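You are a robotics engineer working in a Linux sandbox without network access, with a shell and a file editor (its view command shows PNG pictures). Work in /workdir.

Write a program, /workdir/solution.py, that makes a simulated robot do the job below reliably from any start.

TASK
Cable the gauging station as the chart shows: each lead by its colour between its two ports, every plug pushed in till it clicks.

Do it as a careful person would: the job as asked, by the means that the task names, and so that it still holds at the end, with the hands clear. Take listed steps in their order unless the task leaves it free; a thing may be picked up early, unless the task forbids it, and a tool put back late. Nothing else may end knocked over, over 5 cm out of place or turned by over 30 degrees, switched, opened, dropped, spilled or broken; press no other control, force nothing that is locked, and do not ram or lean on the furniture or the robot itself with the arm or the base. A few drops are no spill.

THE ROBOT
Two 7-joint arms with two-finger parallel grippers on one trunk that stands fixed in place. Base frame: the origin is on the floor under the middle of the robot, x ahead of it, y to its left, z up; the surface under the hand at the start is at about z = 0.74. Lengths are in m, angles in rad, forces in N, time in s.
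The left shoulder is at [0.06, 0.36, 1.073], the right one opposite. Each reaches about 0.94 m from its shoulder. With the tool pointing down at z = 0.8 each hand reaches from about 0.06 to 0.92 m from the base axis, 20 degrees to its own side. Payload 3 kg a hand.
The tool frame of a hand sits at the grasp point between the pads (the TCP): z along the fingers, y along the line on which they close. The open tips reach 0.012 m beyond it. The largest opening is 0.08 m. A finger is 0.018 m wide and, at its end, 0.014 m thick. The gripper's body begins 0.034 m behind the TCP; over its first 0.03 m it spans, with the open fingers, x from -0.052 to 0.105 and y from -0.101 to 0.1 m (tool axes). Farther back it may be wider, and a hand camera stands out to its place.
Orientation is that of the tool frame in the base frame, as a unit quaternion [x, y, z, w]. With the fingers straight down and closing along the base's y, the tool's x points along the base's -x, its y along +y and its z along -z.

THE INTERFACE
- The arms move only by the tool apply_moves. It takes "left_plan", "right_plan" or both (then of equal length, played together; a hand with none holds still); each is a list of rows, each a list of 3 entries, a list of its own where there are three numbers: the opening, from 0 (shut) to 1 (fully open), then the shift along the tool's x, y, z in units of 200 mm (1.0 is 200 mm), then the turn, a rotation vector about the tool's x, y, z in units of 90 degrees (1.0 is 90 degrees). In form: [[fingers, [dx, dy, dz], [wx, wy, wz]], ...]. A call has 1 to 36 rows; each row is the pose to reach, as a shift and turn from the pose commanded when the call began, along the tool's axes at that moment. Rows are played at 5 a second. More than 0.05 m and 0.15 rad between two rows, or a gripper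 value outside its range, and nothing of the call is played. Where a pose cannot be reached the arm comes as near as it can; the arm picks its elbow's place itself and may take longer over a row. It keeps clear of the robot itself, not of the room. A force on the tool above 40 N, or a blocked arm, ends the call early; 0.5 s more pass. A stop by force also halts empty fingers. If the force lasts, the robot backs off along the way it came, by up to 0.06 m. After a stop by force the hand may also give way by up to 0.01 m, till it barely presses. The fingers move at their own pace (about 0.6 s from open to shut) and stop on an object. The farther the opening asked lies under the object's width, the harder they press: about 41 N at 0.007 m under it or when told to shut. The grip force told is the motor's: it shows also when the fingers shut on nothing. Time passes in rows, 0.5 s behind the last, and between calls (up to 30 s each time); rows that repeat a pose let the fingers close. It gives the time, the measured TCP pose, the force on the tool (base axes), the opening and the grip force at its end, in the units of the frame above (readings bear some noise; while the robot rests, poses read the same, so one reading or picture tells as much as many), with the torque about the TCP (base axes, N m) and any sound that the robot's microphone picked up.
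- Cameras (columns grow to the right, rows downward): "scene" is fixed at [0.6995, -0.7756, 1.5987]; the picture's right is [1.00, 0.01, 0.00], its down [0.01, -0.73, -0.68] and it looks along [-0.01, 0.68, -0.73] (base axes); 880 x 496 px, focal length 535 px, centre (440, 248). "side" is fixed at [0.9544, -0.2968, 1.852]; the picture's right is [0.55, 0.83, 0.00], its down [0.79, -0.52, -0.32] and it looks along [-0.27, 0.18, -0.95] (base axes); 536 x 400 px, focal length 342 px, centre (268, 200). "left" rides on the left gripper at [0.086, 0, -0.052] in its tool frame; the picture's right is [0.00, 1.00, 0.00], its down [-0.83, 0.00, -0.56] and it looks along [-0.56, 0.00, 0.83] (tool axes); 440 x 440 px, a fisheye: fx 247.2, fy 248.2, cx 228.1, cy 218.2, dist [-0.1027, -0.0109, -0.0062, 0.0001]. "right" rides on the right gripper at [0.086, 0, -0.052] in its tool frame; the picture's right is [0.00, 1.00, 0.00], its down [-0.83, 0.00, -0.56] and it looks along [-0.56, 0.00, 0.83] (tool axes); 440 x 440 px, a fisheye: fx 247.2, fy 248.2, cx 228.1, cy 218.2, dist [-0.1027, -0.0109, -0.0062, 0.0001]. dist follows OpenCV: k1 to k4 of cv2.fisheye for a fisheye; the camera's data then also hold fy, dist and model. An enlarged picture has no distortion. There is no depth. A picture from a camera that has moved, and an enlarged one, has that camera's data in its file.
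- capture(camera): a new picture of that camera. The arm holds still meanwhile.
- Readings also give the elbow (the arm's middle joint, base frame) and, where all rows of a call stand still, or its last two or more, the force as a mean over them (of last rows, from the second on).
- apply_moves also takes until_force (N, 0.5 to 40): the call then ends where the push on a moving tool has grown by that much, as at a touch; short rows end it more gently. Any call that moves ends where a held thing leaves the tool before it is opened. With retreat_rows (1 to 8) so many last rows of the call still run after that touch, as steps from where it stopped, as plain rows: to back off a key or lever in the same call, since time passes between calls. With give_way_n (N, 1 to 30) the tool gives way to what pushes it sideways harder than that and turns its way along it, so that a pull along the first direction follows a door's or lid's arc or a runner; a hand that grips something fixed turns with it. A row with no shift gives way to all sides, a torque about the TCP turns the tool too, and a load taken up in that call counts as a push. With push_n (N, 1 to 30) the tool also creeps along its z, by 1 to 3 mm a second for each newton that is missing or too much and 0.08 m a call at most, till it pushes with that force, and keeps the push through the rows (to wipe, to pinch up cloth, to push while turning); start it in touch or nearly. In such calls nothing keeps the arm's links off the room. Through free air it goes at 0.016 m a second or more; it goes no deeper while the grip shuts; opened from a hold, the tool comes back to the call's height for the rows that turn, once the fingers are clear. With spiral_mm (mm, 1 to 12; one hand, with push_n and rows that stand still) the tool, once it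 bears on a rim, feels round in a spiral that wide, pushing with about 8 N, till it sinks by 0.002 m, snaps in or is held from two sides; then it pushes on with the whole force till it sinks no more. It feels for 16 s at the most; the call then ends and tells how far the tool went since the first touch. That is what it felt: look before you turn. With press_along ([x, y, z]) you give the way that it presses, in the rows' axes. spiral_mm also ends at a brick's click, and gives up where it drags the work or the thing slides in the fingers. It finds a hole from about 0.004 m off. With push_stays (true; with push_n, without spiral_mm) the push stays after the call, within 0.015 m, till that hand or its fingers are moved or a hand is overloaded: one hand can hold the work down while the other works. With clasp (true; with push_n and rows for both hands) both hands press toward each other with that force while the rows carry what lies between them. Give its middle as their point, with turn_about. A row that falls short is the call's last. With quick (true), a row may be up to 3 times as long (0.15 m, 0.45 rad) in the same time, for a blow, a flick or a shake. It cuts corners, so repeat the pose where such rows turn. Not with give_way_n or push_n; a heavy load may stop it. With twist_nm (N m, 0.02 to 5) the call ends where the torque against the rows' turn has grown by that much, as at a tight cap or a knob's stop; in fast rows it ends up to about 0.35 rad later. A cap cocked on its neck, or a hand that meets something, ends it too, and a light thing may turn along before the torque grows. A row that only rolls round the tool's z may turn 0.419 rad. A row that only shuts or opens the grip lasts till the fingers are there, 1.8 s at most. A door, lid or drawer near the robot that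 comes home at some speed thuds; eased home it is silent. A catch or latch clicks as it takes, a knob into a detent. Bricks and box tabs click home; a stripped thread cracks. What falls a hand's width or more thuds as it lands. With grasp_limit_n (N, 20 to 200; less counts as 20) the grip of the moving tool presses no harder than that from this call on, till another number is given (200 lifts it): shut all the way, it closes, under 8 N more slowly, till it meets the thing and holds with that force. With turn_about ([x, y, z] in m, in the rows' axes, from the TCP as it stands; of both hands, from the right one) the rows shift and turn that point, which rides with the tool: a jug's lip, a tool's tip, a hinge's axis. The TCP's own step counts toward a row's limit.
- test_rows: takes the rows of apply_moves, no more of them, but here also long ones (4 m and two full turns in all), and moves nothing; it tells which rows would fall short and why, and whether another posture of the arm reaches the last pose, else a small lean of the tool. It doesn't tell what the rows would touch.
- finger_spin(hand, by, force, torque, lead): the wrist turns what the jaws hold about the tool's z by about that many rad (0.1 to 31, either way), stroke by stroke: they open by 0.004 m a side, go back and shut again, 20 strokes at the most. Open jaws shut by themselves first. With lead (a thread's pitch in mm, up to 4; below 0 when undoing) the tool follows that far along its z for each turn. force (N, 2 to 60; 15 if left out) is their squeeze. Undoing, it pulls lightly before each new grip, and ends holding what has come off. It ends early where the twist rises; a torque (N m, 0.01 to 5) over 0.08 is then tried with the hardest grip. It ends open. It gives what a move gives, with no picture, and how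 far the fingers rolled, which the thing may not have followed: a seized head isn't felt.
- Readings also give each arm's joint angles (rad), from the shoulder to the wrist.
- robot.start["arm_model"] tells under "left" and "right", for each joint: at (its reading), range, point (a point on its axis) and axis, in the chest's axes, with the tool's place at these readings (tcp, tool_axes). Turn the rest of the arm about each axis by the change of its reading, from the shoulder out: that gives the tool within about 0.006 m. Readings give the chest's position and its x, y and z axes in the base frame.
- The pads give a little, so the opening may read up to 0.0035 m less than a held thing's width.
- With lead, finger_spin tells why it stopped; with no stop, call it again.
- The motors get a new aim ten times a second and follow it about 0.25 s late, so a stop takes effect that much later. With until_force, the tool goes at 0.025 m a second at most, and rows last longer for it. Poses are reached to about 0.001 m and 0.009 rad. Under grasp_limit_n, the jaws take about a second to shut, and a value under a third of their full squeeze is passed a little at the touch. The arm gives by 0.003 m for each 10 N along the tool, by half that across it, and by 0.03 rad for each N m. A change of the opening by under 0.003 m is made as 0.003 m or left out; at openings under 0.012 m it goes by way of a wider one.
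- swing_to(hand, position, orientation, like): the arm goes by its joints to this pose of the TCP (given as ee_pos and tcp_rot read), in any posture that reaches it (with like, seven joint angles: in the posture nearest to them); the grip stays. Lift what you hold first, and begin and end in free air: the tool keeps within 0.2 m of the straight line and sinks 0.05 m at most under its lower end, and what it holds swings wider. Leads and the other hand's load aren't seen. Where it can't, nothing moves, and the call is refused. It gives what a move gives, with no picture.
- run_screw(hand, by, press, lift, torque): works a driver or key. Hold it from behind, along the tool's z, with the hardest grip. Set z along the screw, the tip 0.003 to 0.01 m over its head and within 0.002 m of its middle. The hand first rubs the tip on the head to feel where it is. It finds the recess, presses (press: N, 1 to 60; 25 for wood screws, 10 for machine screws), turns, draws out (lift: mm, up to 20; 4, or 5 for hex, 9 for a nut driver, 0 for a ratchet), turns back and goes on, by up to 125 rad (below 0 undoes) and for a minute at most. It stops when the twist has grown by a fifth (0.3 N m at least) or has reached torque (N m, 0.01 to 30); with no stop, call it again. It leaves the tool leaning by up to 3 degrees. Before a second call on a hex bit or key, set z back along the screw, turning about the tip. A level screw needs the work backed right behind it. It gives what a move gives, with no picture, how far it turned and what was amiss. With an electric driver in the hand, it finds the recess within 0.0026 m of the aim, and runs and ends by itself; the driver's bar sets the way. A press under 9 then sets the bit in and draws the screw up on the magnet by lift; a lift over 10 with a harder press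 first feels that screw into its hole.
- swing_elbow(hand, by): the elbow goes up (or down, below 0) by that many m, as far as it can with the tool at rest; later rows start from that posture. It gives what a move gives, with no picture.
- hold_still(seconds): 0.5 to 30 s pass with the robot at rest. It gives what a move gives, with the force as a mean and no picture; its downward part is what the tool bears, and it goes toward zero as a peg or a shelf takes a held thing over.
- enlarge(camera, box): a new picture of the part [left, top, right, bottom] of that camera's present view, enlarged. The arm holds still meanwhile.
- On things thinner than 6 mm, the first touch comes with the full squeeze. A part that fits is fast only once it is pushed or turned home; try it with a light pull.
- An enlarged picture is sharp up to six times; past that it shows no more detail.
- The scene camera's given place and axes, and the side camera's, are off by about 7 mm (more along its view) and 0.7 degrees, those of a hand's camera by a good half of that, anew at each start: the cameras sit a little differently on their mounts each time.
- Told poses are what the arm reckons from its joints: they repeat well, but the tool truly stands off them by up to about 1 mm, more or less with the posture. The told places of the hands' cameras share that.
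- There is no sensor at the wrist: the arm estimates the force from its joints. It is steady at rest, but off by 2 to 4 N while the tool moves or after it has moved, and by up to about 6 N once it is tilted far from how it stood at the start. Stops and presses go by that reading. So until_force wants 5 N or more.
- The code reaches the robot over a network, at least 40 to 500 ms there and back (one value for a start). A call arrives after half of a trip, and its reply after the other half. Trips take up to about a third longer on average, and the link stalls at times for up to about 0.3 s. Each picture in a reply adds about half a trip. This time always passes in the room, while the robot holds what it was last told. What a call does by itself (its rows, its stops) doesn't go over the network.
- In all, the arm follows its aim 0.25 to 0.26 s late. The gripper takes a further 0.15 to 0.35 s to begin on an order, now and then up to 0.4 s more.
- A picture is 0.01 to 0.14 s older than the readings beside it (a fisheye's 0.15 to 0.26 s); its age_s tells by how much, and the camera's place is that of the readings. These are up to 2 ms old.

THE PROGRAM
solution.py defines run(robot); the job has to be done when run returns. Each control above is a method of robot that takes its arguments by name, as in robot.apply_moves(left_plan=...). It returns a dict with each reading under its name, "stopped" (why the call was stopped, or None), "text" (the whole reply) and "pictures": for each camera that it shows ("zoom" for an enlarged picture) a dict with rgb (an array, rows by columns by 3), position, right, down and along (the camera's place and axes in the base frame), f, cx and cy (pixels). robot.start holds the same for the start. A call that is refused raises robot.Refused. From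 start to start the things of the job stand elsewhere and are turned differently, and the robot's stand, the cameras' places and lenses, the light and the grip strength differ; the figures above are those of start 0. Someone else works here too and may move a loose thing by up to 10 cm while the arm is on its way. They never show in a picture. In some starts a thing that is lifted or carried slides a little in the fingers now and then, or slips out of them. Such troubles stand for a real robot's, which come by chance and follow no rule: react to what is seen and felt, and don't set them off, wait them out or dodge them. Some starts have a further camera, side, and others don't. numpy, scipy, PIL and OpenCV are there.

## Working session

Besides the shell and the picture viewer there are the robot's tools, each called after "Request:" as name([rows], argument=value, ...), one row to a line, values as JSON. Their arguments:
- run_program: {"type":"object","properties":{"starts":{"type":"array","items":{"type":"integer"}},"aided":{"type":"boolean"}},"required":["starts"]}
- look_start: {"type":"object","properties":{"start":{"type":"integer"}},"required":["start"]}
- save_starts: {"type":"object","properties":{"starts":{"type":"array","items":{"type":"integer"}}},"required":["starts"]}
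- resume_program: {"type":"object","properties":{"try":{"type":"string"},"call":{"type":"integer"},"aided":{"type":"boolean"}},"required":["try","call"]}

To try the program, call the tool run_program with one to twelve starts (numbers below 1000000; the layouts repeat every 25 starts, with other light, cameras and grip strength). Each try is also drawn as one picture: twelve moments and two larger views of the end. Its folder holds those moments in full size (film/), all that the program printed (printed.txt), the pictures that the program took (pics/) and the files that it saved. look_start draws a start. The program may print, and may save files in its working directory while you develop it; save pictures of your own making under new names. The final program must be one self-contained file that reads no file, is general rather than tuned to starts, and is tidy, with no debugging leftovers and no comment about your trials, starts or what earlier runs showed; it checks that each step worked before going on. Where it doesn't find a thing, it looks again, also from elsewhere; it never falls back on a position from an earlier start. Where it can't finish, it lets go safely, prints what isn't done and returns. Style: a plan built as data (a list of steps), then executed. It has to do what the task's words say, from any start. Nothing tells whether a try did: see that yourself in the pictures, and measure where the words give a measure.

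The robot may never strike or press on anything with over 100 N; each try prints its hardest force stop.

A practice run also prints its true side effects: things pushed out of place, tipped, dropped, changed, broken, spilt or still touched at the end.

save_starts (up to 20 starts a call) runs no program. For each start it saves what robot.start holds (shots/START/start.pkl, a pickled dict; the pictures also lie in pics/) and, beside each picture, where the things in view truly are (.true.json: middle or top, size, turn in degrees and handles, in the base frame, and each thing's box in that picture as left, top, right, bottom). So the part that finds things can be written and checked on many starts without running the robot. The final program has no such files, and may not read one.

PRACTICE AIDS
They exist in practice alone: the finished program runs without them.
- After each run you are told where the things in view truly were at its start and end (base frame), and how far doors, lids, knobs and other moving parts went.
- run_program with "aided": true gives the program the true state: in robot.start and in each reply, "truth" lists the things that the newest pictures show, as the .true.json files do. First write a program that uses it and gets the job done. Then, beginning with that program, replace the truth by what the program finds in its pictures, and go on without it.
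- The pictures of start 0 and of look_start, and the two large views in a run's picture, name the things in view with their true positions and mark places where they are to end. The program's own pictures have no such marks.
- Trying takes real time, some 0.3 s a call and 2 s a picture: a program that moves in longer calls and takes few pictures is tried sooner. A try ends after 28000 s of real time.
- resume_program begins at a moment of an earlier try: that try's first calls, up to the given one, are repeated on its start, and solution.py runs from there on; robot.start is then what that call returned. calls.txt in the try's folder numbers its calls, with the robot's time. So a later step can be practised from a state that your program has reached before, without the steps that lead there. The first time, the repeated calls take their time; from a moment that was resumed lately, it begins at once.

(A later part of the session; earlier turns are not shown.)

Request:
run_program(starts=[20001,21003,22005,23007,24009,25011,26013,27015,28017,29019,30021,31023])

```text
start 20001: the program ran to its end; ended at 740 s after 291 calls; force stops 0; side effects: none; picture: runs/032_start20001/film.png
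truly, at the start (base frame, m): red lead middle [0.663, 0.199, 0.743]; red plug middle [0.634, 0.051, 0.747], turned -7.0 degrees; red plug middle [0.675, 0.049, 0.747], turned -3.0 degrees; yellow lead middle [0.681, 0.305, 0.747]; yellow plug middle [0.66, 0.145, 0.747], turned 5.0 degrees; yellow plug middle [0.71, 0.17, 0.747], turned -9.0 degrees; blue lead middle [0.667, 0.326, 0.744]; blue plug middle [0.564, 0.213, 0.747], turned -35.0 degrees; blue plug middle [0.602, 0.191, 0.748], turned 52.0 degrees; green lead middle [0.521, -0.27, 0.74]; green plug middle [0.571, -0.127, 0.747], turned 57.0 degrees; green plug middle [0.608, -0.146, 0.747], turned 175.0 degrees; black lead middle [0.647, -0.184, 0.743]; black plug middle [0.698, -0.041, 0.747], turned -31.0 degrees; black plug middle [0.736, -0.061, 0.747], turned -31.0 degrees
truly, at the end (base frame, m): red lead middle [0.695, 0.204, 0.765]; red plug middle [0.76, 0.03, 0.774], turned 72.0 degrees; red plug middle [0.76, 0.335, 0.774], turned -25.0 degrees; yellow lead middle [0.615, 0.206, 0.755]; yellow plug middle [0.76, 0.126, 0.774], turned 93.0 degrees; yellow plug middle [0.76, 0.285, 0.774], turned -85.0 degrees; blue lead middle [0.625, 0.159, 0.76]; blue plug middle [0.76, 0.235, 0.774], turned 96.0 degrees; blue plug middle [0.76, 0.078, 0.775], turned 160.0 degrees; green lead middle [0.628, -0.105, 0.758]; green plug middle [0.76, -0.175, 0.774], turned -86.0 degrees; green plug middle [0.76, -0.018, 0.774], turned -87.0 degrees; black lead middle [0.623, -0.173, 0.755]; black plug middle [0.76, -0.066, 0.774], turned 158.0 degrees; black plug middle [0.76, -0.295, 0.774], turned -91.0 degrees

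start 21003: the program ran to its end; ended at 691 s after 300 calls; force stops 0; side effects: none; picture: runs/032_start21003/film.png
truly, at the start (base frame, m): red lead middle [0.632, 0.209, 0.747]; red plug middle [0.637, 0.056, 0.747], turned 22.0 degrees; red plug middle [0.675, 0.074, 0.747], turned 21.0 degrees; yellow lead middle [0.746, 0.361, 0.744]; yellow plug middle [0.704, 0.222, 0.747], turned -21.0 degrees; yellow plug middle [0.744, 0.209, 0.747], turned -23.0 degrees; blue lead middle [0.664, 0.278, 0.743]; blue plug middle [0.573, 0.158, 0.747], turned -33.0 degrees; blue plug middle [0.609, 0.138, 0.747], turned -37.0 degrees; green lead middle [0.585, -0.231, 0.743]; green plug middle [0.584, -0.08, 0.747], turned -10.0 degrees; green plug middle [0.626, -0.085, 0.747], turned -10.0 degrees; black lead middle [0.75, -0.164, 0.743]; black plug middle [0.698, -0.034, 0.747], turned 29.0 degrees; black plug middle [0.734, -0.012, 0.747], turned 29.0 degrees
truly, at the end (base frame, m): red lead middle [0.644, 0.196, 0.756]; red plug middle [0.76, 0.031, 0.774], turned -89.0 degrees; red plug middle [0.76, 0.335, 0.773], turned 6.0 degrees; yellow lead middle [0.629, 0.203, 0.757]; yellow plug middle [0.76, 0.285, 0.774], turned -89.0 degrees; yellow plug middle [0.76, 0.126, 0.774], turned -1.0 degrees; blue lead middle [0.626, 0.162, 0.757]; blue plug middle [0.76, 0.235, 0.774], turned -32.0 degrees; blue plug middle [0.76, 0.078, 0.774], turned 84.0 degrees; green lead middle [0.626, -0.096, 0.756]; green plug middle [0.76, -0.175, 0.774], turned 52.0 degrees; green plug middle [0.76, -0.018, 0.774], turned -79.0 degrees; black lead middle [0.71, -0.226, 0.758]; black plug middle [0.76, -0.066, 0.774], turned -143.0 degrees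; black plug middle [0.76, -0.295, 0.774], turned -88.0 degrees

start 22005: the program ran to its end; ended at 1118 s after 461 calls; force stops 0; side effects: none; picture: runs/032_start22005/film.png
truly, at the start (base frame, m): red lead middle [0.65, 0.275, 0.747]; red plug middle [0.57, 0.155, 0.747], turned -30.0 degrees; red plug middle [0.607, 0.135, 0.747], turned -32.0 degrees; yellow lead middle [0.69, 0.377, 0.743]; yellow plug middle [0.657, 0.23, 0.747], turned -7.0 degrees; yellow plug middle [0.699, 0.226, 0.747], turned -8.0 degrees; blue lead middle [0.62, 0.403, 0.743]; blue plug middle [0.564, 0.263, 0.747], turned -17.0 degrees; blue plug middle [0.604, 0.252, 0.747], turned -31.0 degrees; green lead middle [0.656, -0.023, 0.743]; green plug middle [0.691, 0.093, 0.747], turned 9.0 degrees; green plug middle [0.733, 0.101, 0.747], turned 7.0 degrees; black lead middle [0.71, -0.193, 0.743]; black plug middle [0.668, -0.047, 0.747], turned 5.0 degrees; black plug middle [0.71, -0.041, 0.747], turned 5.0 degrees
truly, at the end (base frame, m): red lead middle [0.658, 0.284, 0.772]; red plug middle [0.76, 0.435, 0.774], turned 19.0 degrees; red plug middle [0.76, 0.13, 0.774], turned -89.0 degrees; yellow lead middle [0.63, 0.297, 0.76]; yellow plug middle [0.76, 0.385, 0.774], turned 90.0 degrees; yellow plug middle [0.76, 0.226, 0.774], turned -87.0 degrees; blue lead middle [0.624, 0.269, 0.754]; blue plug middle [0.76, 0.335, 0.773], turned -19.0 degrees; blue plug middle [0.76, 0.178, 0.774], turned 57.0 degrees; green lead middle [0.716, 0.023, 0.774]; green plug middle [0.76, 0.082, 0.775], turned -89.0 degrees; green plug middle [0.76, -0.075, 0.774], turned 90.0 degrees; black lead middle [0.639, -0.095, 0.778]; black plug middle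 [0.76, 0.034, 0.773], turned -93.0 degrees; black plug middle [0.76, -0.195, 0.774], turned -93.0 degrees
Trying again: the left hand was held up.
Trying again: the plug has slipped in the fingers or out of them.
Trying again: the fingers met something.
Trying again: the plug did not click.

start 23007: the program ran to its end; ended at 808 s after 363 calls; force stops 0; side effects: none; picture: runs/032_start23007/film.png
truly, at the start (base frame, m): red lead middle [0.616, 0.204, 0.744]; red plug middle [0.676, 0.073, 0.747], turned 36.0 degrees; red plug middle [0.714, 0.081, 0.747], turned 30.0 degrees; yellow lead middle [0.752, 0.312, 0.743]; yellow plug middle [0.706, 0.172, 0.747], turned -22.0 degrees; yellow plug middle [0.745, 0.159, 0.747], turned -22.0 degrees; blue lead middle [0.558, 0.214, 0.744]; blue plug middle [0.547, 0.065, 0.747], turned 4.0 degrees; blue plug middle [0.59, 0.065, 0.747], turned 2.0 degrees; green lead middle [0.58, -0.306, 0.743]; green plug middle [0.591, -0.155, 0.748], turned 73.0 degrees; green plug middle [0.632, -0.164, 0.747], turned -15.0 degrees; black lead middle [0.557, -0.209, 0.743]; black plug middle [0.606, -0.066, 0.747], turned -30.0 degrees; black plug middle [0.643, -0.085, 0.747], turned -30.0 degrees
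truly, at the end (base frame, m): red lead middle [0.635, 0.183, 0.757]; red plug middle [0.76, 0.03, 0.774], turned 105.0 degrees; red plug middle [0.76, 0.335, 0.774], turned -87.0 degrees; yellow lead middle [0.646, 0.209, 0.752]; yellow plug middle [0.76, 0.285, 0.774], turned -88.0 degrees; yellow plug middle [0.76, 0.127, 0.775], turned -108.0 degrees; blue lead middle [0.624, 0.159, 0.756]; blue plug middle [0.76, 0.235, 0.774], turned 35.0 degrees; blue plug middle [0.76, 0.078, 0.774], turned 66.0 degrees; green lead middle [0.627, -0.115, 0.758]; green plug middle [0.76, -0.175, 0.774], turned 48.0 degrees; green plug middle [0.76, -0.018, 0.775], turned 36.0 degrees; black lead middle [0.646, -0.168, 0.76]; black plug middle [0.76, -0.295, 0.774], turned 113.0 degrees; black plug middle [0.76, -0.066, 0.774], turned 93.0 degrees
Trying again: the fingers missed the plug.

start 24009: the program ran to its end; ended at 584 s after 281 calls; force stops 0; side effects: none; picture: runs/032_start24009/film.png
truly, at the start (base frame, m): red lead middle [0.685, 0.191, 0.743]; red plug middle [0.693, 0.04, 0.747], turned 8.0 degrees; red plug middle [0.734, 0.048, 0.747], turned 8.0 degrees; yellow lead middle [0.695, 0.311, 0.744]; yellow plug middle [0.682, 0.16, 0.747], turned 2.0 degrees; yellow plug middle [0.724, 0.163, 0.747], turned 0.0 degrees; blue lead middle [0.605, 0.242, 0.743]; blue plug middle [0.558, 0.099, 0.747], turned -13.0 degrees; blue plug middle [0.599, 0.091, 0.747], turned -13.0 degrees; green lead middle [0.661, -0.232, 0.745]; green plug middle [0.576, -0.107, 0.747], turned 37.0 degrees; green plug middle [0.613, -0.089, 0.748], turned 116.0 degrees; black lead middle [0.615, -0.227, 0.744]; black plug middle [0.677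, -0.089, 0.747], turned -110.0 degrees; black plug middle [0.713, -0.112, 0.748], turned 57.0 degrees
truly, at the end (base frame, m): red lead middle [0.712, 0.208, 0.766]; red plug middle [0.76, 0.03, 0.774], turned -89.0 degrees; red plug middle [0.76, 0.335, 0.774], turned -90.0 degrees; yellow lead middle [0.616, 0.206, 0.756]; yellow plug middle [0.76, 0.126, 0.774], turned -86.0 degrees; yellow plug middle [0.76, 0.285, 0.774], turned 80.0 degrees; blue lead middle [0.626, 0.163, 0.758]; blue plug middle [0.76, 0.235, 0.774], turned 62.0 degrees; blue plug middle [0.76, 0.078, 0.775], turned 169.0 degrees; green lead middle [0.628, -0.105, 0.758]; green plug middle [0.76, -0.175, 0.774], turned 33.0 degrees; green plug middle [0.76, -0.018, 0.774], turned -82.0 degrees; black lead middle [0.623, -0.174, 0.754]; black plug middle [0.76, -0.066, 0.774], turned 7.0 degrees; black plug middle [0.76, -0.295, 0.774], turned -91.0 degrees

start 25011: the program ran to its end; ended at 840 s after 355 calls; force stops 0; side effects: none; picture: runs/032_start25011/film.png
truly, at the start (base frame, m): red lead middle [0.699, 0.256, 0.746]; red plug middle [0.645, 0.12, 0.747], turned -17.0 degrees; red plug middle [0.686, 0.109, 0.747], turned -19.0 degrees; yellow lead middle [0.659, 0.351, 0.743]; yellow plug middle [0.66, 0.2, 0.747], turned 2.0 degrees; yellow plug middle [0.701, 0.205, 0.747], turned 5.0 degrees; blue lead middle [0.634, 0.427, 0.745]; blue plug middle [0.578, 0.287, 0.747], turned -17.0 degrees; blue plug middle [0.617, 0.277, 0.747], turned 59.0 degrees; green lead middle [0.555, -0.13, 0.743]; green plug middle [0.555, 0.021, 0.747], turned -11.0 degrees; green plug middle [0.596, 0.015, 0.747], turned -11.0 degrees; black lead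 middle [0.693, -0.141, 0.743]; black plug middle [0.686, 0.01, 0.747], turned -8.0 degrees; black plug middle [0.727, 0.006, 0.747], turned -8.0 degrees
truly, at the end (base frame, m): red lead middle [0.686, 0.226, 0.766]; red plug middle [0.76, 0.081, 0.773], turned 14.0 degrees; red plug middle [0.76, 0.384, 0.774], turned -90.0 degrees; yellow lead middle [0.627, 0.23, 0.753]; yellow plug middle [0.76, 0.176, 0.774], turned -32.0 degrees; yellow plug middle [0.76, 0.334, 0.774], turned -30.0 degrees; blue lead middle [0.63, 0.223, 0.753]; blue plug middle [0.76, 0.285, 0.773], turned 0.0 degrees; blue plug middle [0.76, 0.128, 0.774], turned 91.0 degrees; green lead middle [0.626, -0.047, 0.754]; green plug middle [0.76, -0.125, 0.774], turned -115.0 degrees; green plug middle [0.76, 0.032, 0.774], turned -90.0 degrees; black lead middle [0.622, -0.131, 0.756]; black plug middle [0.76, -0.016, 0.773], turned -102.0 degrees; black plug middle [0.76, -0.245, 0.774], turned 36.0 degrees
Trying again: the plug has slipped in the fingers or out of them.
Trying again: the fingers met something.
Pushing again: the plug in BORE may not be fully home.

start 26013: the program ran to its end; ended at 617 s after 295 calls; force stops 0; side effects: none; picture: runs/032_start26013/film.png
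truly, at the start (base frame, m): red lead middle [0.616, 0.267, 0.744]; red plug middle [0.553, 0.129, 0.747], turned -22.0 degrees; red plug middle [0.595, 0.118, 0.747], turned -20.0 degrees; yellow lead middle [0.72, 0.282, 0.743]; yellow plug middle [0.668, 0.142, 0.747], turned -20.0 degrees; yellow plug middle [0.708, 0.13, 0.747], turned -20.0 degrees; blue lead middle [0.601, 0.357, 0.743]; blue plug middle [0.564, 0.212, 0.747], turned -11.0 degrees; blue plug middle [0.606, 0.206, 0.747], turned -13.0 degrees; green lead middle [0.629, -0.252, 0.743]; green plug middle [0.59, -0.106, 0.747], turned 4.0 degrees; green plug middle [0.632, -0.101, 0.747], turned -117.0 degrees; black lead middle [0.671, -0.133, 0.743]; black plug middle [0.591, -0.007, 0.747], turned -4.0 degrees; black plug middle [0.633, -0.009, 0.747], turned -4.0 degrees
truly, at the end (base frame, m): red lead middle [0.655, 0.231, 0.763]; red plug middle [0.76, 0.385, 0.773], turned 4.0 degrees; red plug middle [0.76, 0.081, 0.774], turned -41.0 degrees; yellow lead middle [0.624, 0.227, 0.758]; yellow plug middle [0.76, 0.177, 0.774], turned -113.0 degrees; yellow plug middle [0.76, 0.335, 0.774], turned -89.0 degrees; blue lead middle [0.631, 0.221, 0.757]; blue plug middle [0.76, 0.285, 0.774], turned -88.0 degrees; blue plug middle [0.76, 0.128, 0.774], turned -179.0 degrees; green lead middle [0.626, -0.046, 0.756]; green plug middle [0.76, -0.125, 0.775], turned 11.0 degrees; green plug middle [0.76, 0.032, 0.774], turned -89.0 degrees; black lead middle [0.728, -0.186, 0.753]; black plug middle [0.76, -0.245, 0.774], turned -34.0 degrees; black plug middle [0.76, -0.016, 0.774], turned -86.0 degrees
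Trying again: the fingers met something.

start 27015: the program ran to its end; ended at 903 s after 356 calls; force stops 0; side effects: none; picture: runs/032_start27015/film.png
truly, at the start (base frame, m): red lead middle [0.616, 0.205, 0.743]; red plug middle [0.667, 0.062, 0.747], turned 22.0 degrees; red plug middle [0.704, 0.082, 0.747], turned 24.0 degrees; yellow lead middle [0.71, 0.347, 0.743]; yellow plug middle [0.716, 0.195, 0.747], turned 7.0 degrees; yellow plug middle [0.757, 0.203, 0.747], turned 7.0 degrees; blue lead middle [0.537, 0.354, 0.744]; blue plug middle [0.557, 0.204, 0.747], turned 15.0 degrees; blue plug middle [0.597, 0.216, 0.748], turned 96.0 degrees; green lead middle [0.614, -0.231, 0.743]; green plug middle [0.585, -0.083, 0.747], turned 0.0 degrees; green plug middle [0.627, -0.081, 0.747], turned 0.0 degrees; black lead middle [0.687, -0.192, 0.743]; black plug middle [0.68, -0.04, 0.747], turned -8.0 degrees; black plug middle [0.722, -0.044, 0.747], turned -8.0 degrees
truly, at the end (base frame, m): red lead middle [0.635, 0.188, 0.756]; red plug middle [0.76, 0.03, 0.774], turned 66.0 degrees; red plug middle [0.76, 0.335, 0.774], turned -29.0 degrees; yellow lead middle [0.629, 0.204, 0.751]; yellow plug middle [0.76, 0.285, 0.773], turned -44.0 degrees; yellow plug middle [0.76, 0.126, 0.774], turned -86.0 degrees; blue lead middle [0.681, 0.123, 0.757]; blue plug middle [0.76, 0.235, 0.774], turned 92.0 degrees; blue plug middle [0.76, 0.078, 0.774], turned 90.0 degrees; green lead middle [0.626, -0.097, 0.754]; green plug middle [0.76, -0.175, 0.774], turned 116.0 degrees; green plug middle [0.76, -0.018, 0.774], turned 97.0 degrees; black lead middle [0.622, -0.18, 0.756]; black plug middle [0.76, -0.066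, 0.773], turned 162.0 degrees; black plug middle [0.76, -0.295, 0.774], turned -93.0 degrees
Pushing again: the plug in LENGTH may not be fully home.
Pushing again: the plug in RUN-OUT may not be fully home.

start 28017: the program ran to its end; ended at 740 s after 303 calls; force stops 0; side effects: none; picture: runs/032_start28017/film.png
truly, at the start (base frame, m): red lead middle [0.651, 0.23, 0.743]; red plug middle [0.646, 0.079, 0.747], turned 3.0 degrees; red plug middle [0.687, 0.084, 0.747], turned 3.0 degrees; yellow lead middle [0.705, 0.345, 0.743]; yellow plug middle [0.706, 0.194, 0.747], turned 6.0 degrees; yellow plug middle [0.747, 0.2, 0.747], turned 6.0 degrees; blue lead middle [0.561, 0.249, 0.743]; blue plug middle [0.564, 0.098, 0.747], turned 6.0 degrees; blue plug middle [0.605, 0.105, 0.747], turned 6.0 degrees; green lead middle [0.541, -0.178, 0.743]; green plug middle [0.574, -0.03, 0.747], turned -24.0 degrees; green plug middle [0.613, -0.045, 0.747], turned -25.0 degrees; black lead middle [0.726, -0.226, 0.743]; black plug middle [0.669, -0.086, 0.747], turned 11.0 degrees; black plug middle [0.71, -0.076, 0.747], turned 11.0 degrees
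truly, at the end (base frame, m): red lead middle [0.635, 0.182, 0.759]; red plug middle [0.76, 0.03, 0.774], turned 39.0 degrees; red plug middle [0.76, 0.335, 0.774], turned -86.0 degrees; yellow lead middle [0.638, 0.208, 0.753]; yellow plug middle [0.76, 0.285, 0.774], turned -83.0 degrees; yellow plug middle [0.76, 0.126, 0.774], turned 84.0 degrees; blue lead middle [0.627, 0.16, 0.754]; blue plug middle [0.76, 0.235, 0.774], turned -81.0 degrees; blue plug middle [0.76, 0.078, 0.774], turned 66.0 degrees; green lead middle [0.626, -0.096, 0.756]; green plug middle [0.76, -0.175, 0.774], turned 91.0 degrees; green plug middle [0.76, -0.018, 0.774], turned -91.0 degrees; black lead middle [0.686, -0.223, 0.758]; black plug middle [0.76, -0.066, 0.774], turned -92.0 degrees; black plug middle [0.76, -0.295, 0.774], turned -90.0 degrees

start 29019: the program ran to its end; ended at 850 s after 337 calls; force stops 0; side effects: none; picture: runs/032_start29019/film.png
truly, at the start (base frame, m): red lead middle [0.645, 0.118, 0.745]; red plug middle [0.574, -0.012, 0.747], turned -28.0 degrees; red plug middle [0.613, -0.028, 0.747], turned -26.0 degrees; yellow lead middle [0.742, 0.244, 0.743]; yellow plug middle [0.699, 0.102, 0.747], turned -17.0 degrees; yellow plug middle [0.74, 0.091, 0.747], turned -17.0 degrees; blue lead middle [0.638, 0.249, 0.743]; blue plug middle [0.618, 0.099, 0.747], turned -6.0 degrees; blue plug middle [0.66, 0.099, 0.747], turned -2.0 degrees; green lead middle [0.551, -0.344, 0.743]; green plug middle [0.569, -0.193, 0.747], turned -18.0 degrees; green plug middle [0.61, -0.204, 0.747], turned -18.0 degrees; black lead middle [0.71, -0.231, 0.743]; black plug middle [0.7, -0.081, 0.747], turned -7.0 degrees;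 black plug middle [0.742, -0.084, 0.747], turned -7.0 degrees
truly, at the end (base frame, m): red lead middle [0.677, 0.086, 0.76]; red plug middle [0.76, 0.234, 0.774], turned -21.0 degrees; red plug middle [0.76, -0.07, 0.774], turned -89.0 degrees; yellow lead middle [0.63, 0.132, 0.753]; yellow plug middle [0.76, 0.026, 0.774], turned -90.0 degrees; yellow plug middle [0.76, 0.185, 0.774], turned -85.0 degrees; blue lead middle [0.649, 0.071, 0.758]; blue plug middle [0.76, -0.022, 0.774], turned 90.0 degrees; blue plug middle [0.76, 0.135, 0.774], turned 76.0 degrees; green lead middle [0.626, -0.197, 0.756]; green plug middle [0.76, -0.275, 0.774], turned 92.0 degrees; green plug middle [0.76, -0.118, 0.774], turned 45.0 degrees; black lead middle [0.721, -0.318, 0.753]; black plug middle [0.76, -0.395, 0.774], turned -88.0 degrees; black plug middle [0.76, -0.166, 0.774], turned 60.0 degrees

start 30021: the program ran to its end; ended at 663 s after 313 calls; force stops 0; side effects: none; picture: runs/032_start30021/film.png
truly, at the start (base frame, m): red lead middle [0.666, 0.169, 0.743]; red plug middle [0.679, 0.056, 0.747], turned -29.0 degrees; red plug middle [0.716, 0.036, 0.747], turned -30.0 degrees; yellow lead middle [0.721, 0.301, 0.743]; yellow plug middle [0.662, 0.164, 0.747], turned -17.0 degrees; yellow plug middle [0.702, 0.15, 0.747], turned -122.0 degrees; blue lead middle [0.575, 0.315, 0.743]; blue plug middle [0.546, 0.167, 0.747], turned -6.0 degrees; blue plug middle [0.588, 0.164, 0.747], turned -6.0 degrees; green lead middle [0.585, -0.262, 0.744]; green plug middle [0.566, -0.11, 0.747], turned -8.0 degrees; green plug middle [0.608, -0.114, 0.747], turned -9.0 degrees; black lead middle [0.633, -0.228, 0.744];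 black plug middle [0.67, -0.088, 0.747], turned -24.0 degrees; black plug middle [0.709, -0.091, 0.747], turned -28.0 degrees
truly, at the end (base frame, m): red lead middle [0.658, 0.162, 0.76]; red plug middle [0.76, 0.03, 0.774], turned 128.0 degrees; red plug middle [0.76, 0.335, 0.774], turned -88.0 degrees; yellow lead middle [0.637, 0.191, 0.757]; yellow plug middle [0.76, 0.285, 0.774], turned 82.0 degrees; yellow plug middle [0.76, 0.126, 0.774], turned -94.0 degrees; blue lead middle [0.626, 0.173, 0.755]; blue plug middle [0.76, 0.235, 0.774], turned 112.0 degrees; blue plug middle [0.76, 0.078, 0.774], turned 129.0 degrees; green lead middle [0.633, -0.132, 0.756]; green plug middle [0.76, -0.175, 0.774], turned 110.0 degrees; green plug middle [0.76, -0.018, 0.774], turned -90.0 degrees; black lead middle [0.627, -0.164, 0.759]; black plug middle [0.76, -0.066, 0.774], turned 65.0 degrees; black plug middle [0.76, -0.295, 0.774], turned -91.0 degrees
Trying again: the fingers met something.

start 31023: the program ran to its end; ended at 1104 s after 504 calls; force stops 0; side effects: none; picture: runs/032_start31023/film.png
truly, at the start (base frame, m): red lead middle [0.722, 0.177, 0.745]; red plug middle [0.664, 0.043, 0.747], turned -25.0 degrees; red plug middle [0.703, 0.028, 0.747], turned -25.0 degrees; yellow lead middle [0.694, 0.298, 0.743]; yellow plug middle [0.692, 0.147, 0.747], turned 0.0 degrees; yellow plug middle [0.733, 0.152, 0.747], turned 5.0 degrees; blue lead middle [0.549, 0.347, 0.743]; blue plug middle [0.567, 0.197, 0.747], turned 12.0 degrees; blue plug middle [0.608, 0.208, 0.747], turned 12.0 degrees; green lead middle [0.58, -0.171, 0.744]; green plug middle [0.568, -0.021, 0.747], turned -3.0 degrees;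 green plug middle [0.603, -0.022, 0.747], turned -10.0 degrees; black lead middle [0.616, -0.204, 0.744]; black plug middle [0.655, -0.061, 0.747], turned -20.0 degrees; black plug middle [0.693, -0.07, 0.747], turned -27.0 degrees
truly, at the end (base frame, m): red lead middle [0.688, 0.214, 0.756]; red plug middle [0.76, 0.031, 0.774], turned -8.0 degrees; red plug middle [0.76, 0.335, 0.774], turned -88.0 degrees; yellow lead middle [0.674, 0.267, 0.751]; yellow plug middle [0.76, 0.126, 0.774], turned 74.0 degrees; yellow plug middle [0.76, 0.285, 0.774], turned -112.0 degrees; blue lead middle [0.629, 0.156, 0.756]; blue plug middle [0.759, 0.235, 0.775], turned 136.0 degrees; blue plug middle [0.76, 0.078, 0.774], turned -123.0 degrees; green lead middle [0.698, -0.082, 0.771]; green plug middle [0.76, -0.175, 0.774], turned -157.0 degrees; green plug middle [0.759, -0.018, 0.776], turned -76.0 degrees; black lead middle [0.625, -0.17, 0.753]; black plug middle [0.76, -0.066, 0.774], turned 55.0 degrees; black plug middle [0.76, -0.294, 0.774], turned -175.0 degrees
Trying again: no room for the fingers.
Trying again: the plug did not click.
Trying again: the hand was held up while it carried a lead.
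```

```bash
cd /workdir && md5sum solution.py && wc -l solution.py && ls runs | grep 032 && ls runs/032_start31023 runs/032_start31023/pics | tail -30
```

```text
cd6599b641161050167e2ae9d68355fa  solution.py
1512 solution.py
032_start20001
032_start21003
032_start22005
032_start23007
032_start24009
032_start25011
032_start26013
032_start27015
032_start28017
032_start29019
032_start30021
032_start31023
498_zoom.json
498_zoom.png
500_zoom.json
500_zoom.png
502_zoom.json
502_zoom.png
522_zoom.json
522_zoom.png
524_zoom.json
524_zoom.png
526_zoom.json
526_zoom.png
529_zoom.json
529_zoom.png
531_zoom.json
531_zoom.png
533_zoom.json
533_zoom.png
536_zoom.json
536_zoom.png
544_zoom.json
544_zoom.png
554_zoom.json
554_zoom.png
556_zoom.json
556_zoom.png
560_zoom.json
560_zoom.png
562_zoom.json
562_zoom.png
```

```bash
cd /workdir && ls runs/032_start31023; tail -25 runs/032_start31023/printed.txt; python3 - <<'E'
import glob,cv2,numpy as np,os
os.makedirs('v',exist_ok=True)
fs=sorted(glob.glob('runs/032_start31023/pics/*zoom.png'))[-4:]
ims=[cv2.resize(cv2.imread(f),(700,700)) if abs(cv2.imread(f).shape[0]-cv2.imread(f).shape[1])<20 else cv2.resize(cv2.imread(f),(700,int(700*cv2.imread(f).shape[0]/cv2.imread(f).shape[1]))) for f in fs]
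h=max(i.shape[0] for i in ims)
ims=[cv2.copyMakeBorder(i,0,h-i.shape[0],0,0,cv2.BORDER_CONSTANT) for i in ims]
cv2.imwrite('v/a.png',np.vstack([np.hstack(ims[:2]),np.hstack(ims[2:])]))
print(fs)
E
```

```text
calls.txt
film
film.png
pics
printed.txt
solution.py
Trying again: no room for the fingers.
Trying again: the plug did not click.
Trying again: the hand was held up while it carried a lead.
['runs/032_start31023/pics/554_zoom.png', 'runs/032_start31023/pics/556_zoom.png', 'runs/032_start31023/pics/560_zoom.png', 'runs/032_start31023/pics/562_zoom.png']
```

View /workdir/v/a.png

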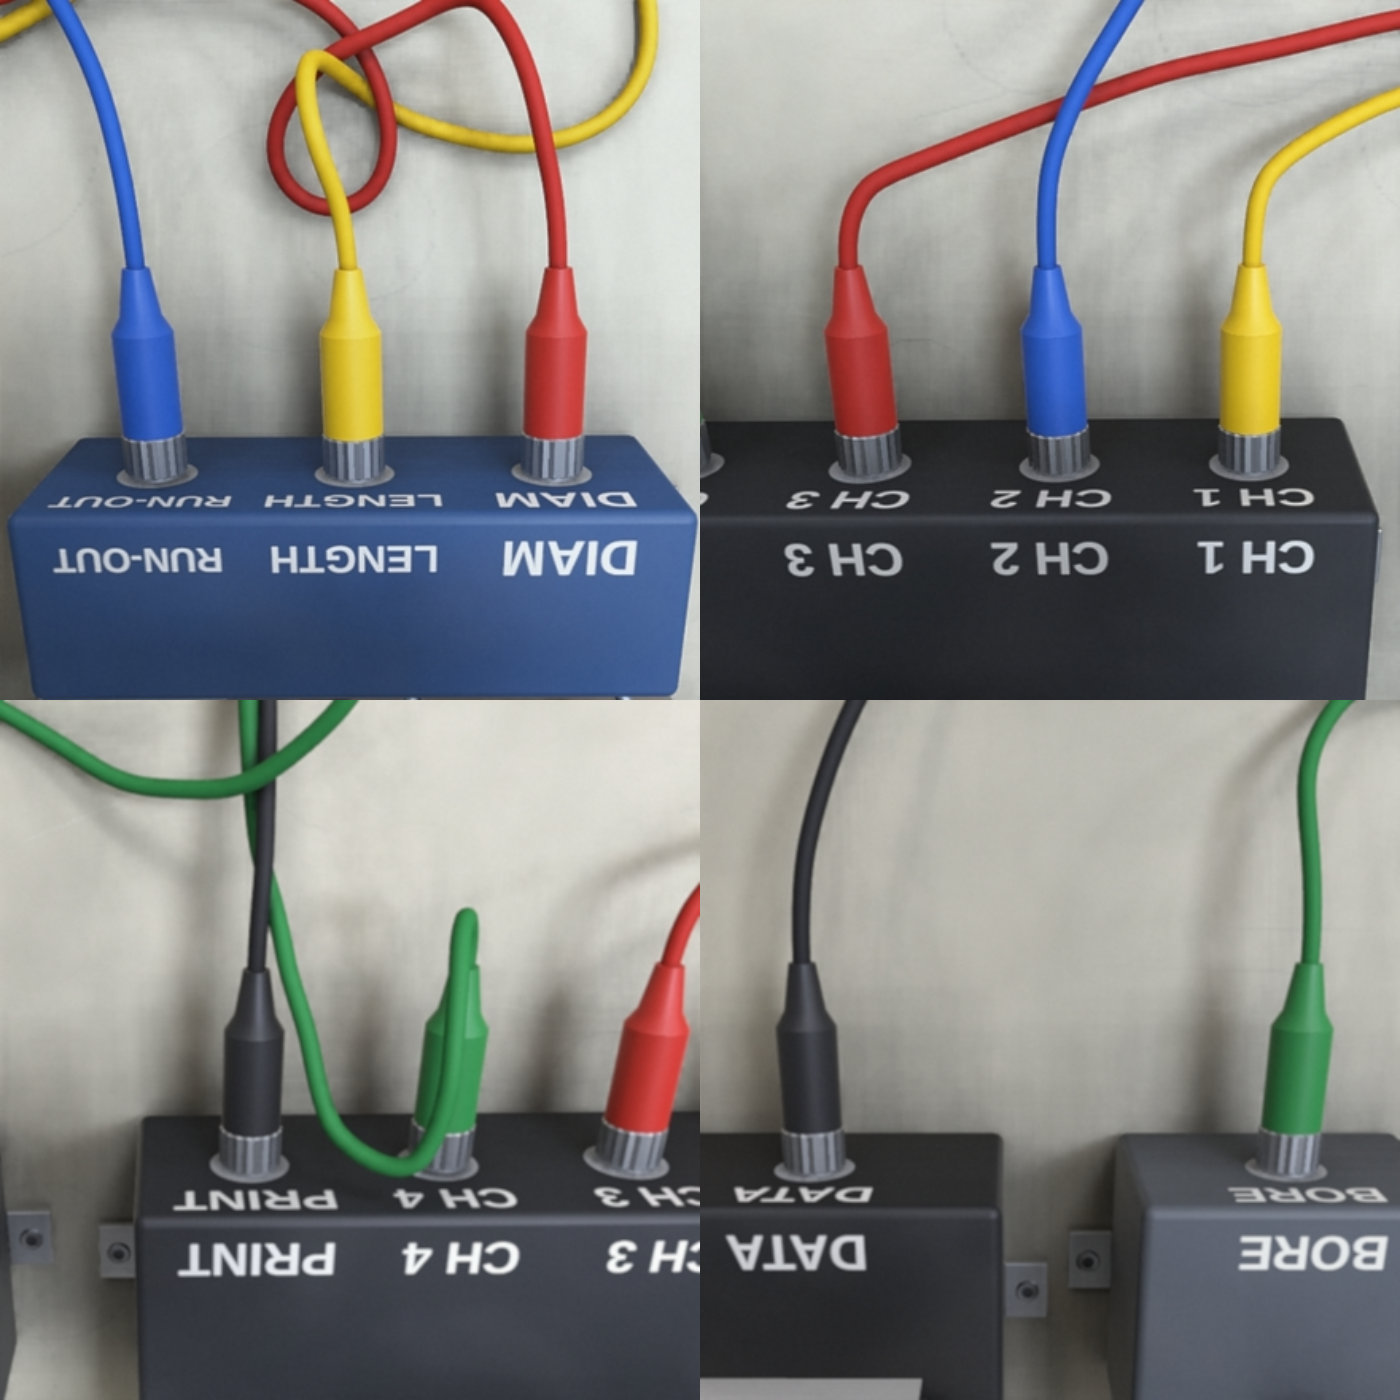

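View /workdir/runs/032_start31023/film.png

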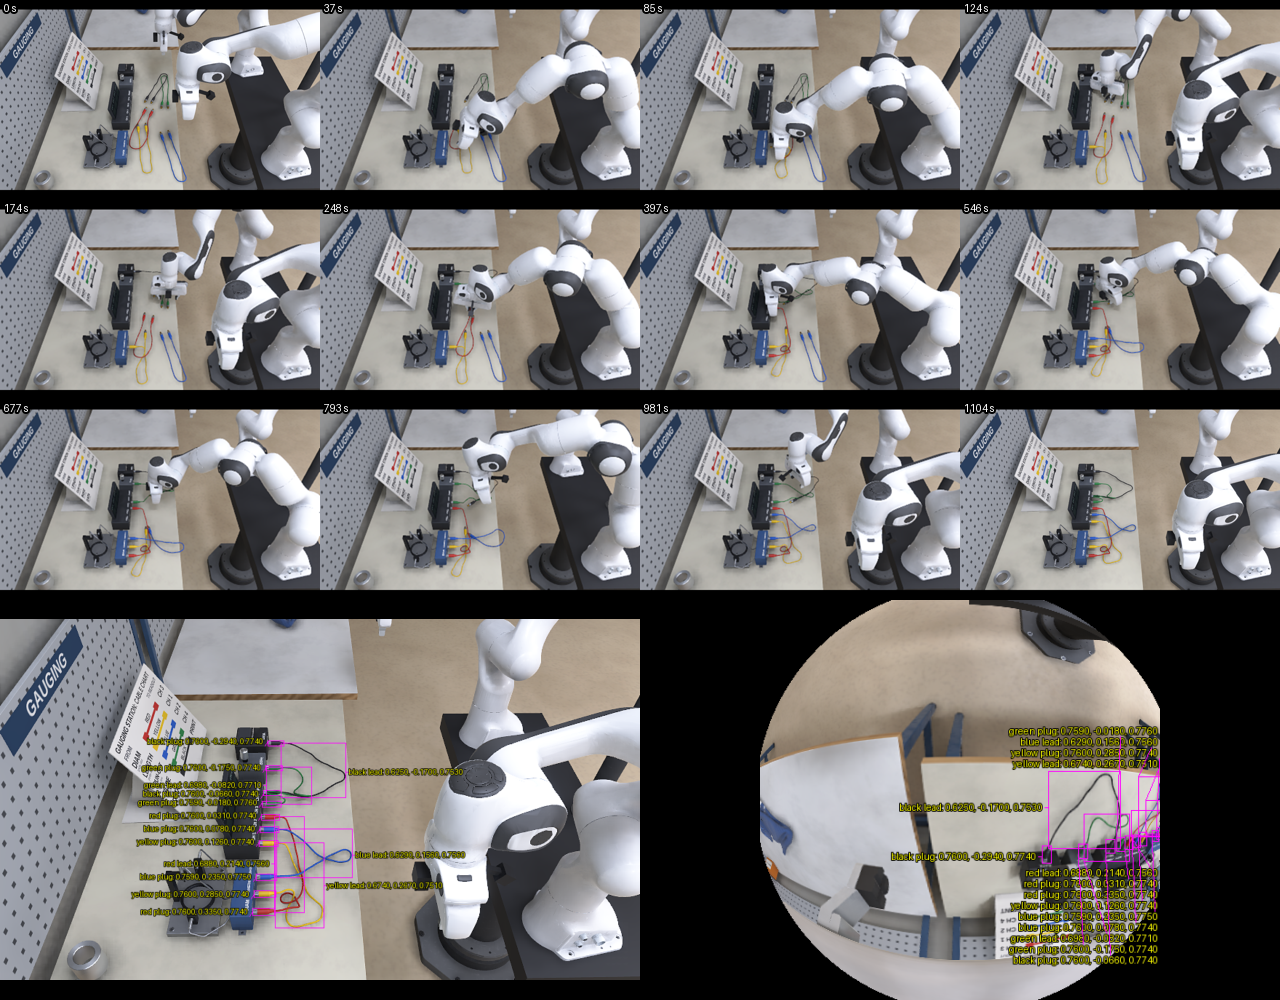

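```bash
cd /workdir && cmp solution.py runs/032_start31023/solution.py && echo same; grep -nE "open\(|imread|imwrite|truth|pickle|np\.load|dev_log" solution.py; python3 - <<'E'
import glob,cv2,numpy as np
fs=sorted(glob.glob('runs/032_start31023/pics/*zoom.png'))[:9]
ims=[]
for f in fs:
    i=cv2.imread(f); s=460/max(i.shape[:2]); i=cv2.resize(i,None,fx=s,fy=s,interpolation=cv2.INTER_AREA)
    ims.append(cv2.copyMakeBorder(i,0,462-i.shape[0],0,462-i.shape[1],cv2.BORDER_CONSTANT))
cv2.imwrite('v/b.png',np.vstack([np.hstack(ims[k:k+3]) for k in (0,3,6)]))
print(fs)
E
```

```text
same
['runs/032_start31023/pics/003_zoom.png', 'runs/032_start31023/pics/006_zoom.png', 'runs/032_start31023/pics/008_zoom.png', 'runs/032_start31023/pics/011_zoom.png', 'runs/032_start31023/pics/013_zoom.png', 'runs/032_start31023/pics/015_zoom.png', 'runs/032_start31023/pics/018_zoom.png', 'runs/032_start31023/pics/019_zoom.png', 'runs/032_start31023/pics/020_zoom.png']
```

View /workdir/v/b.png

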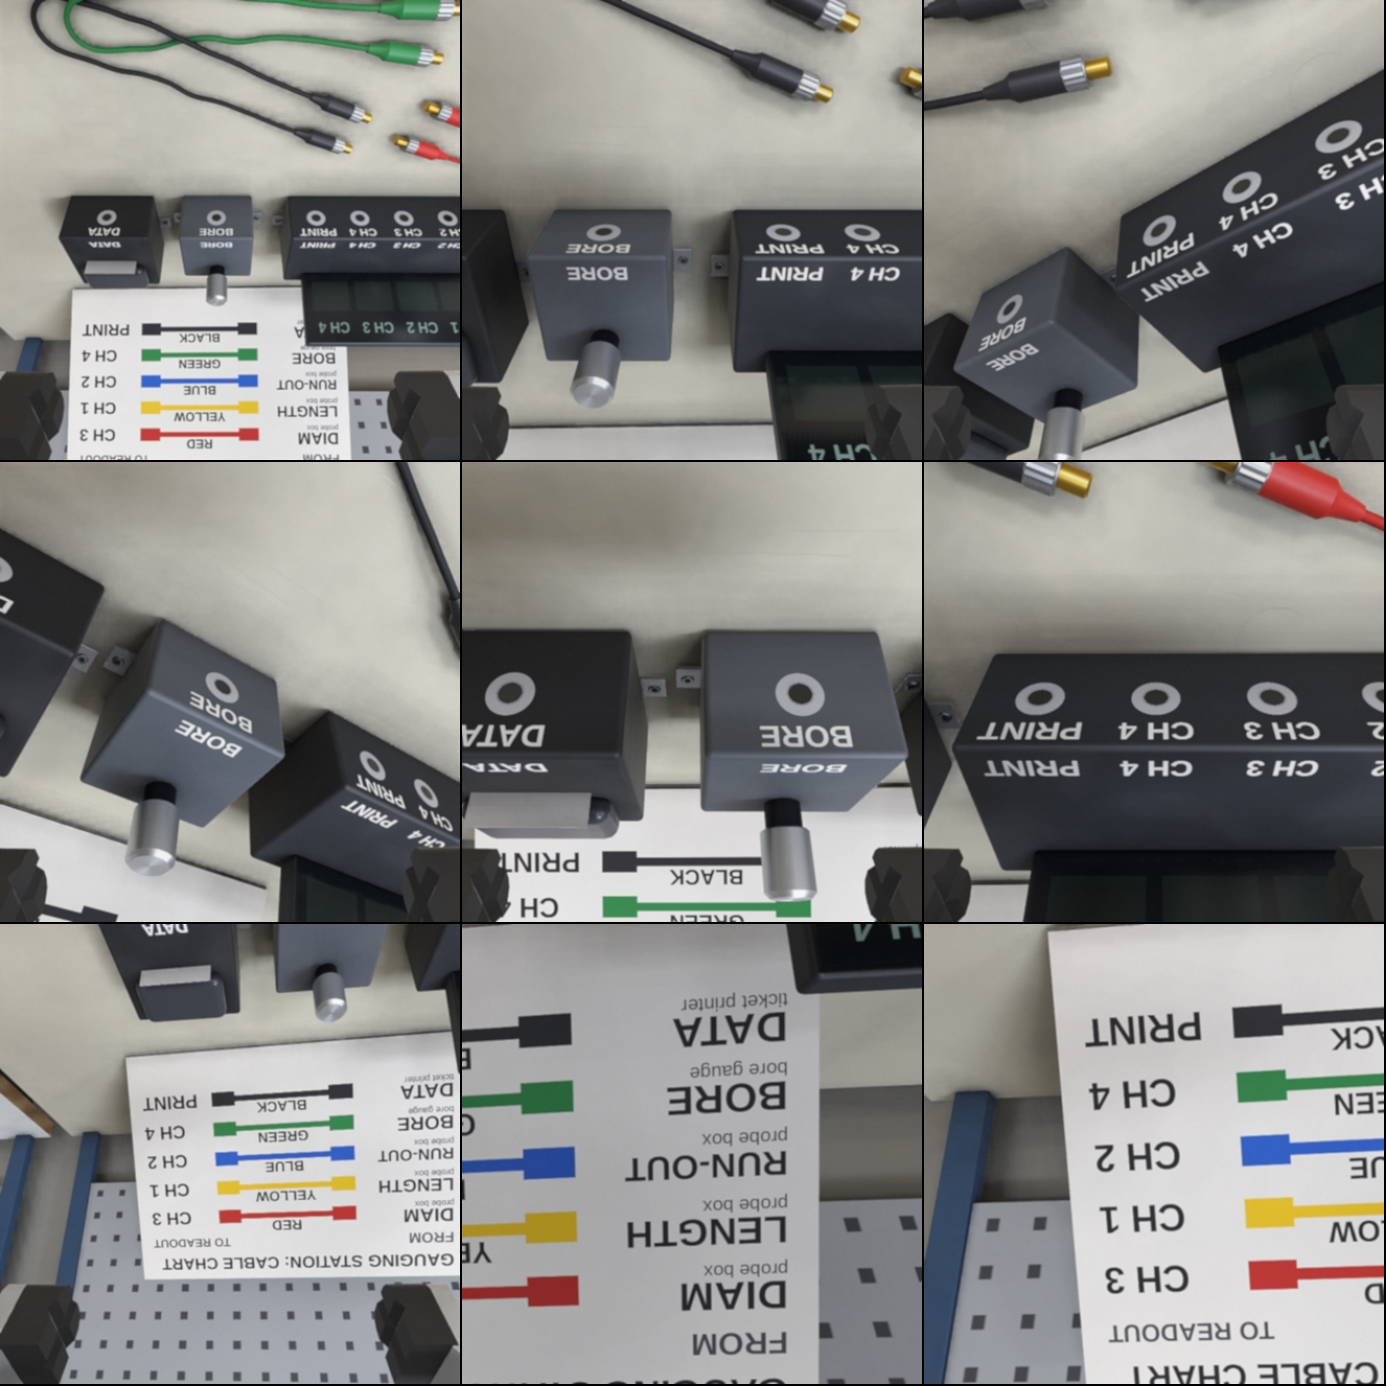

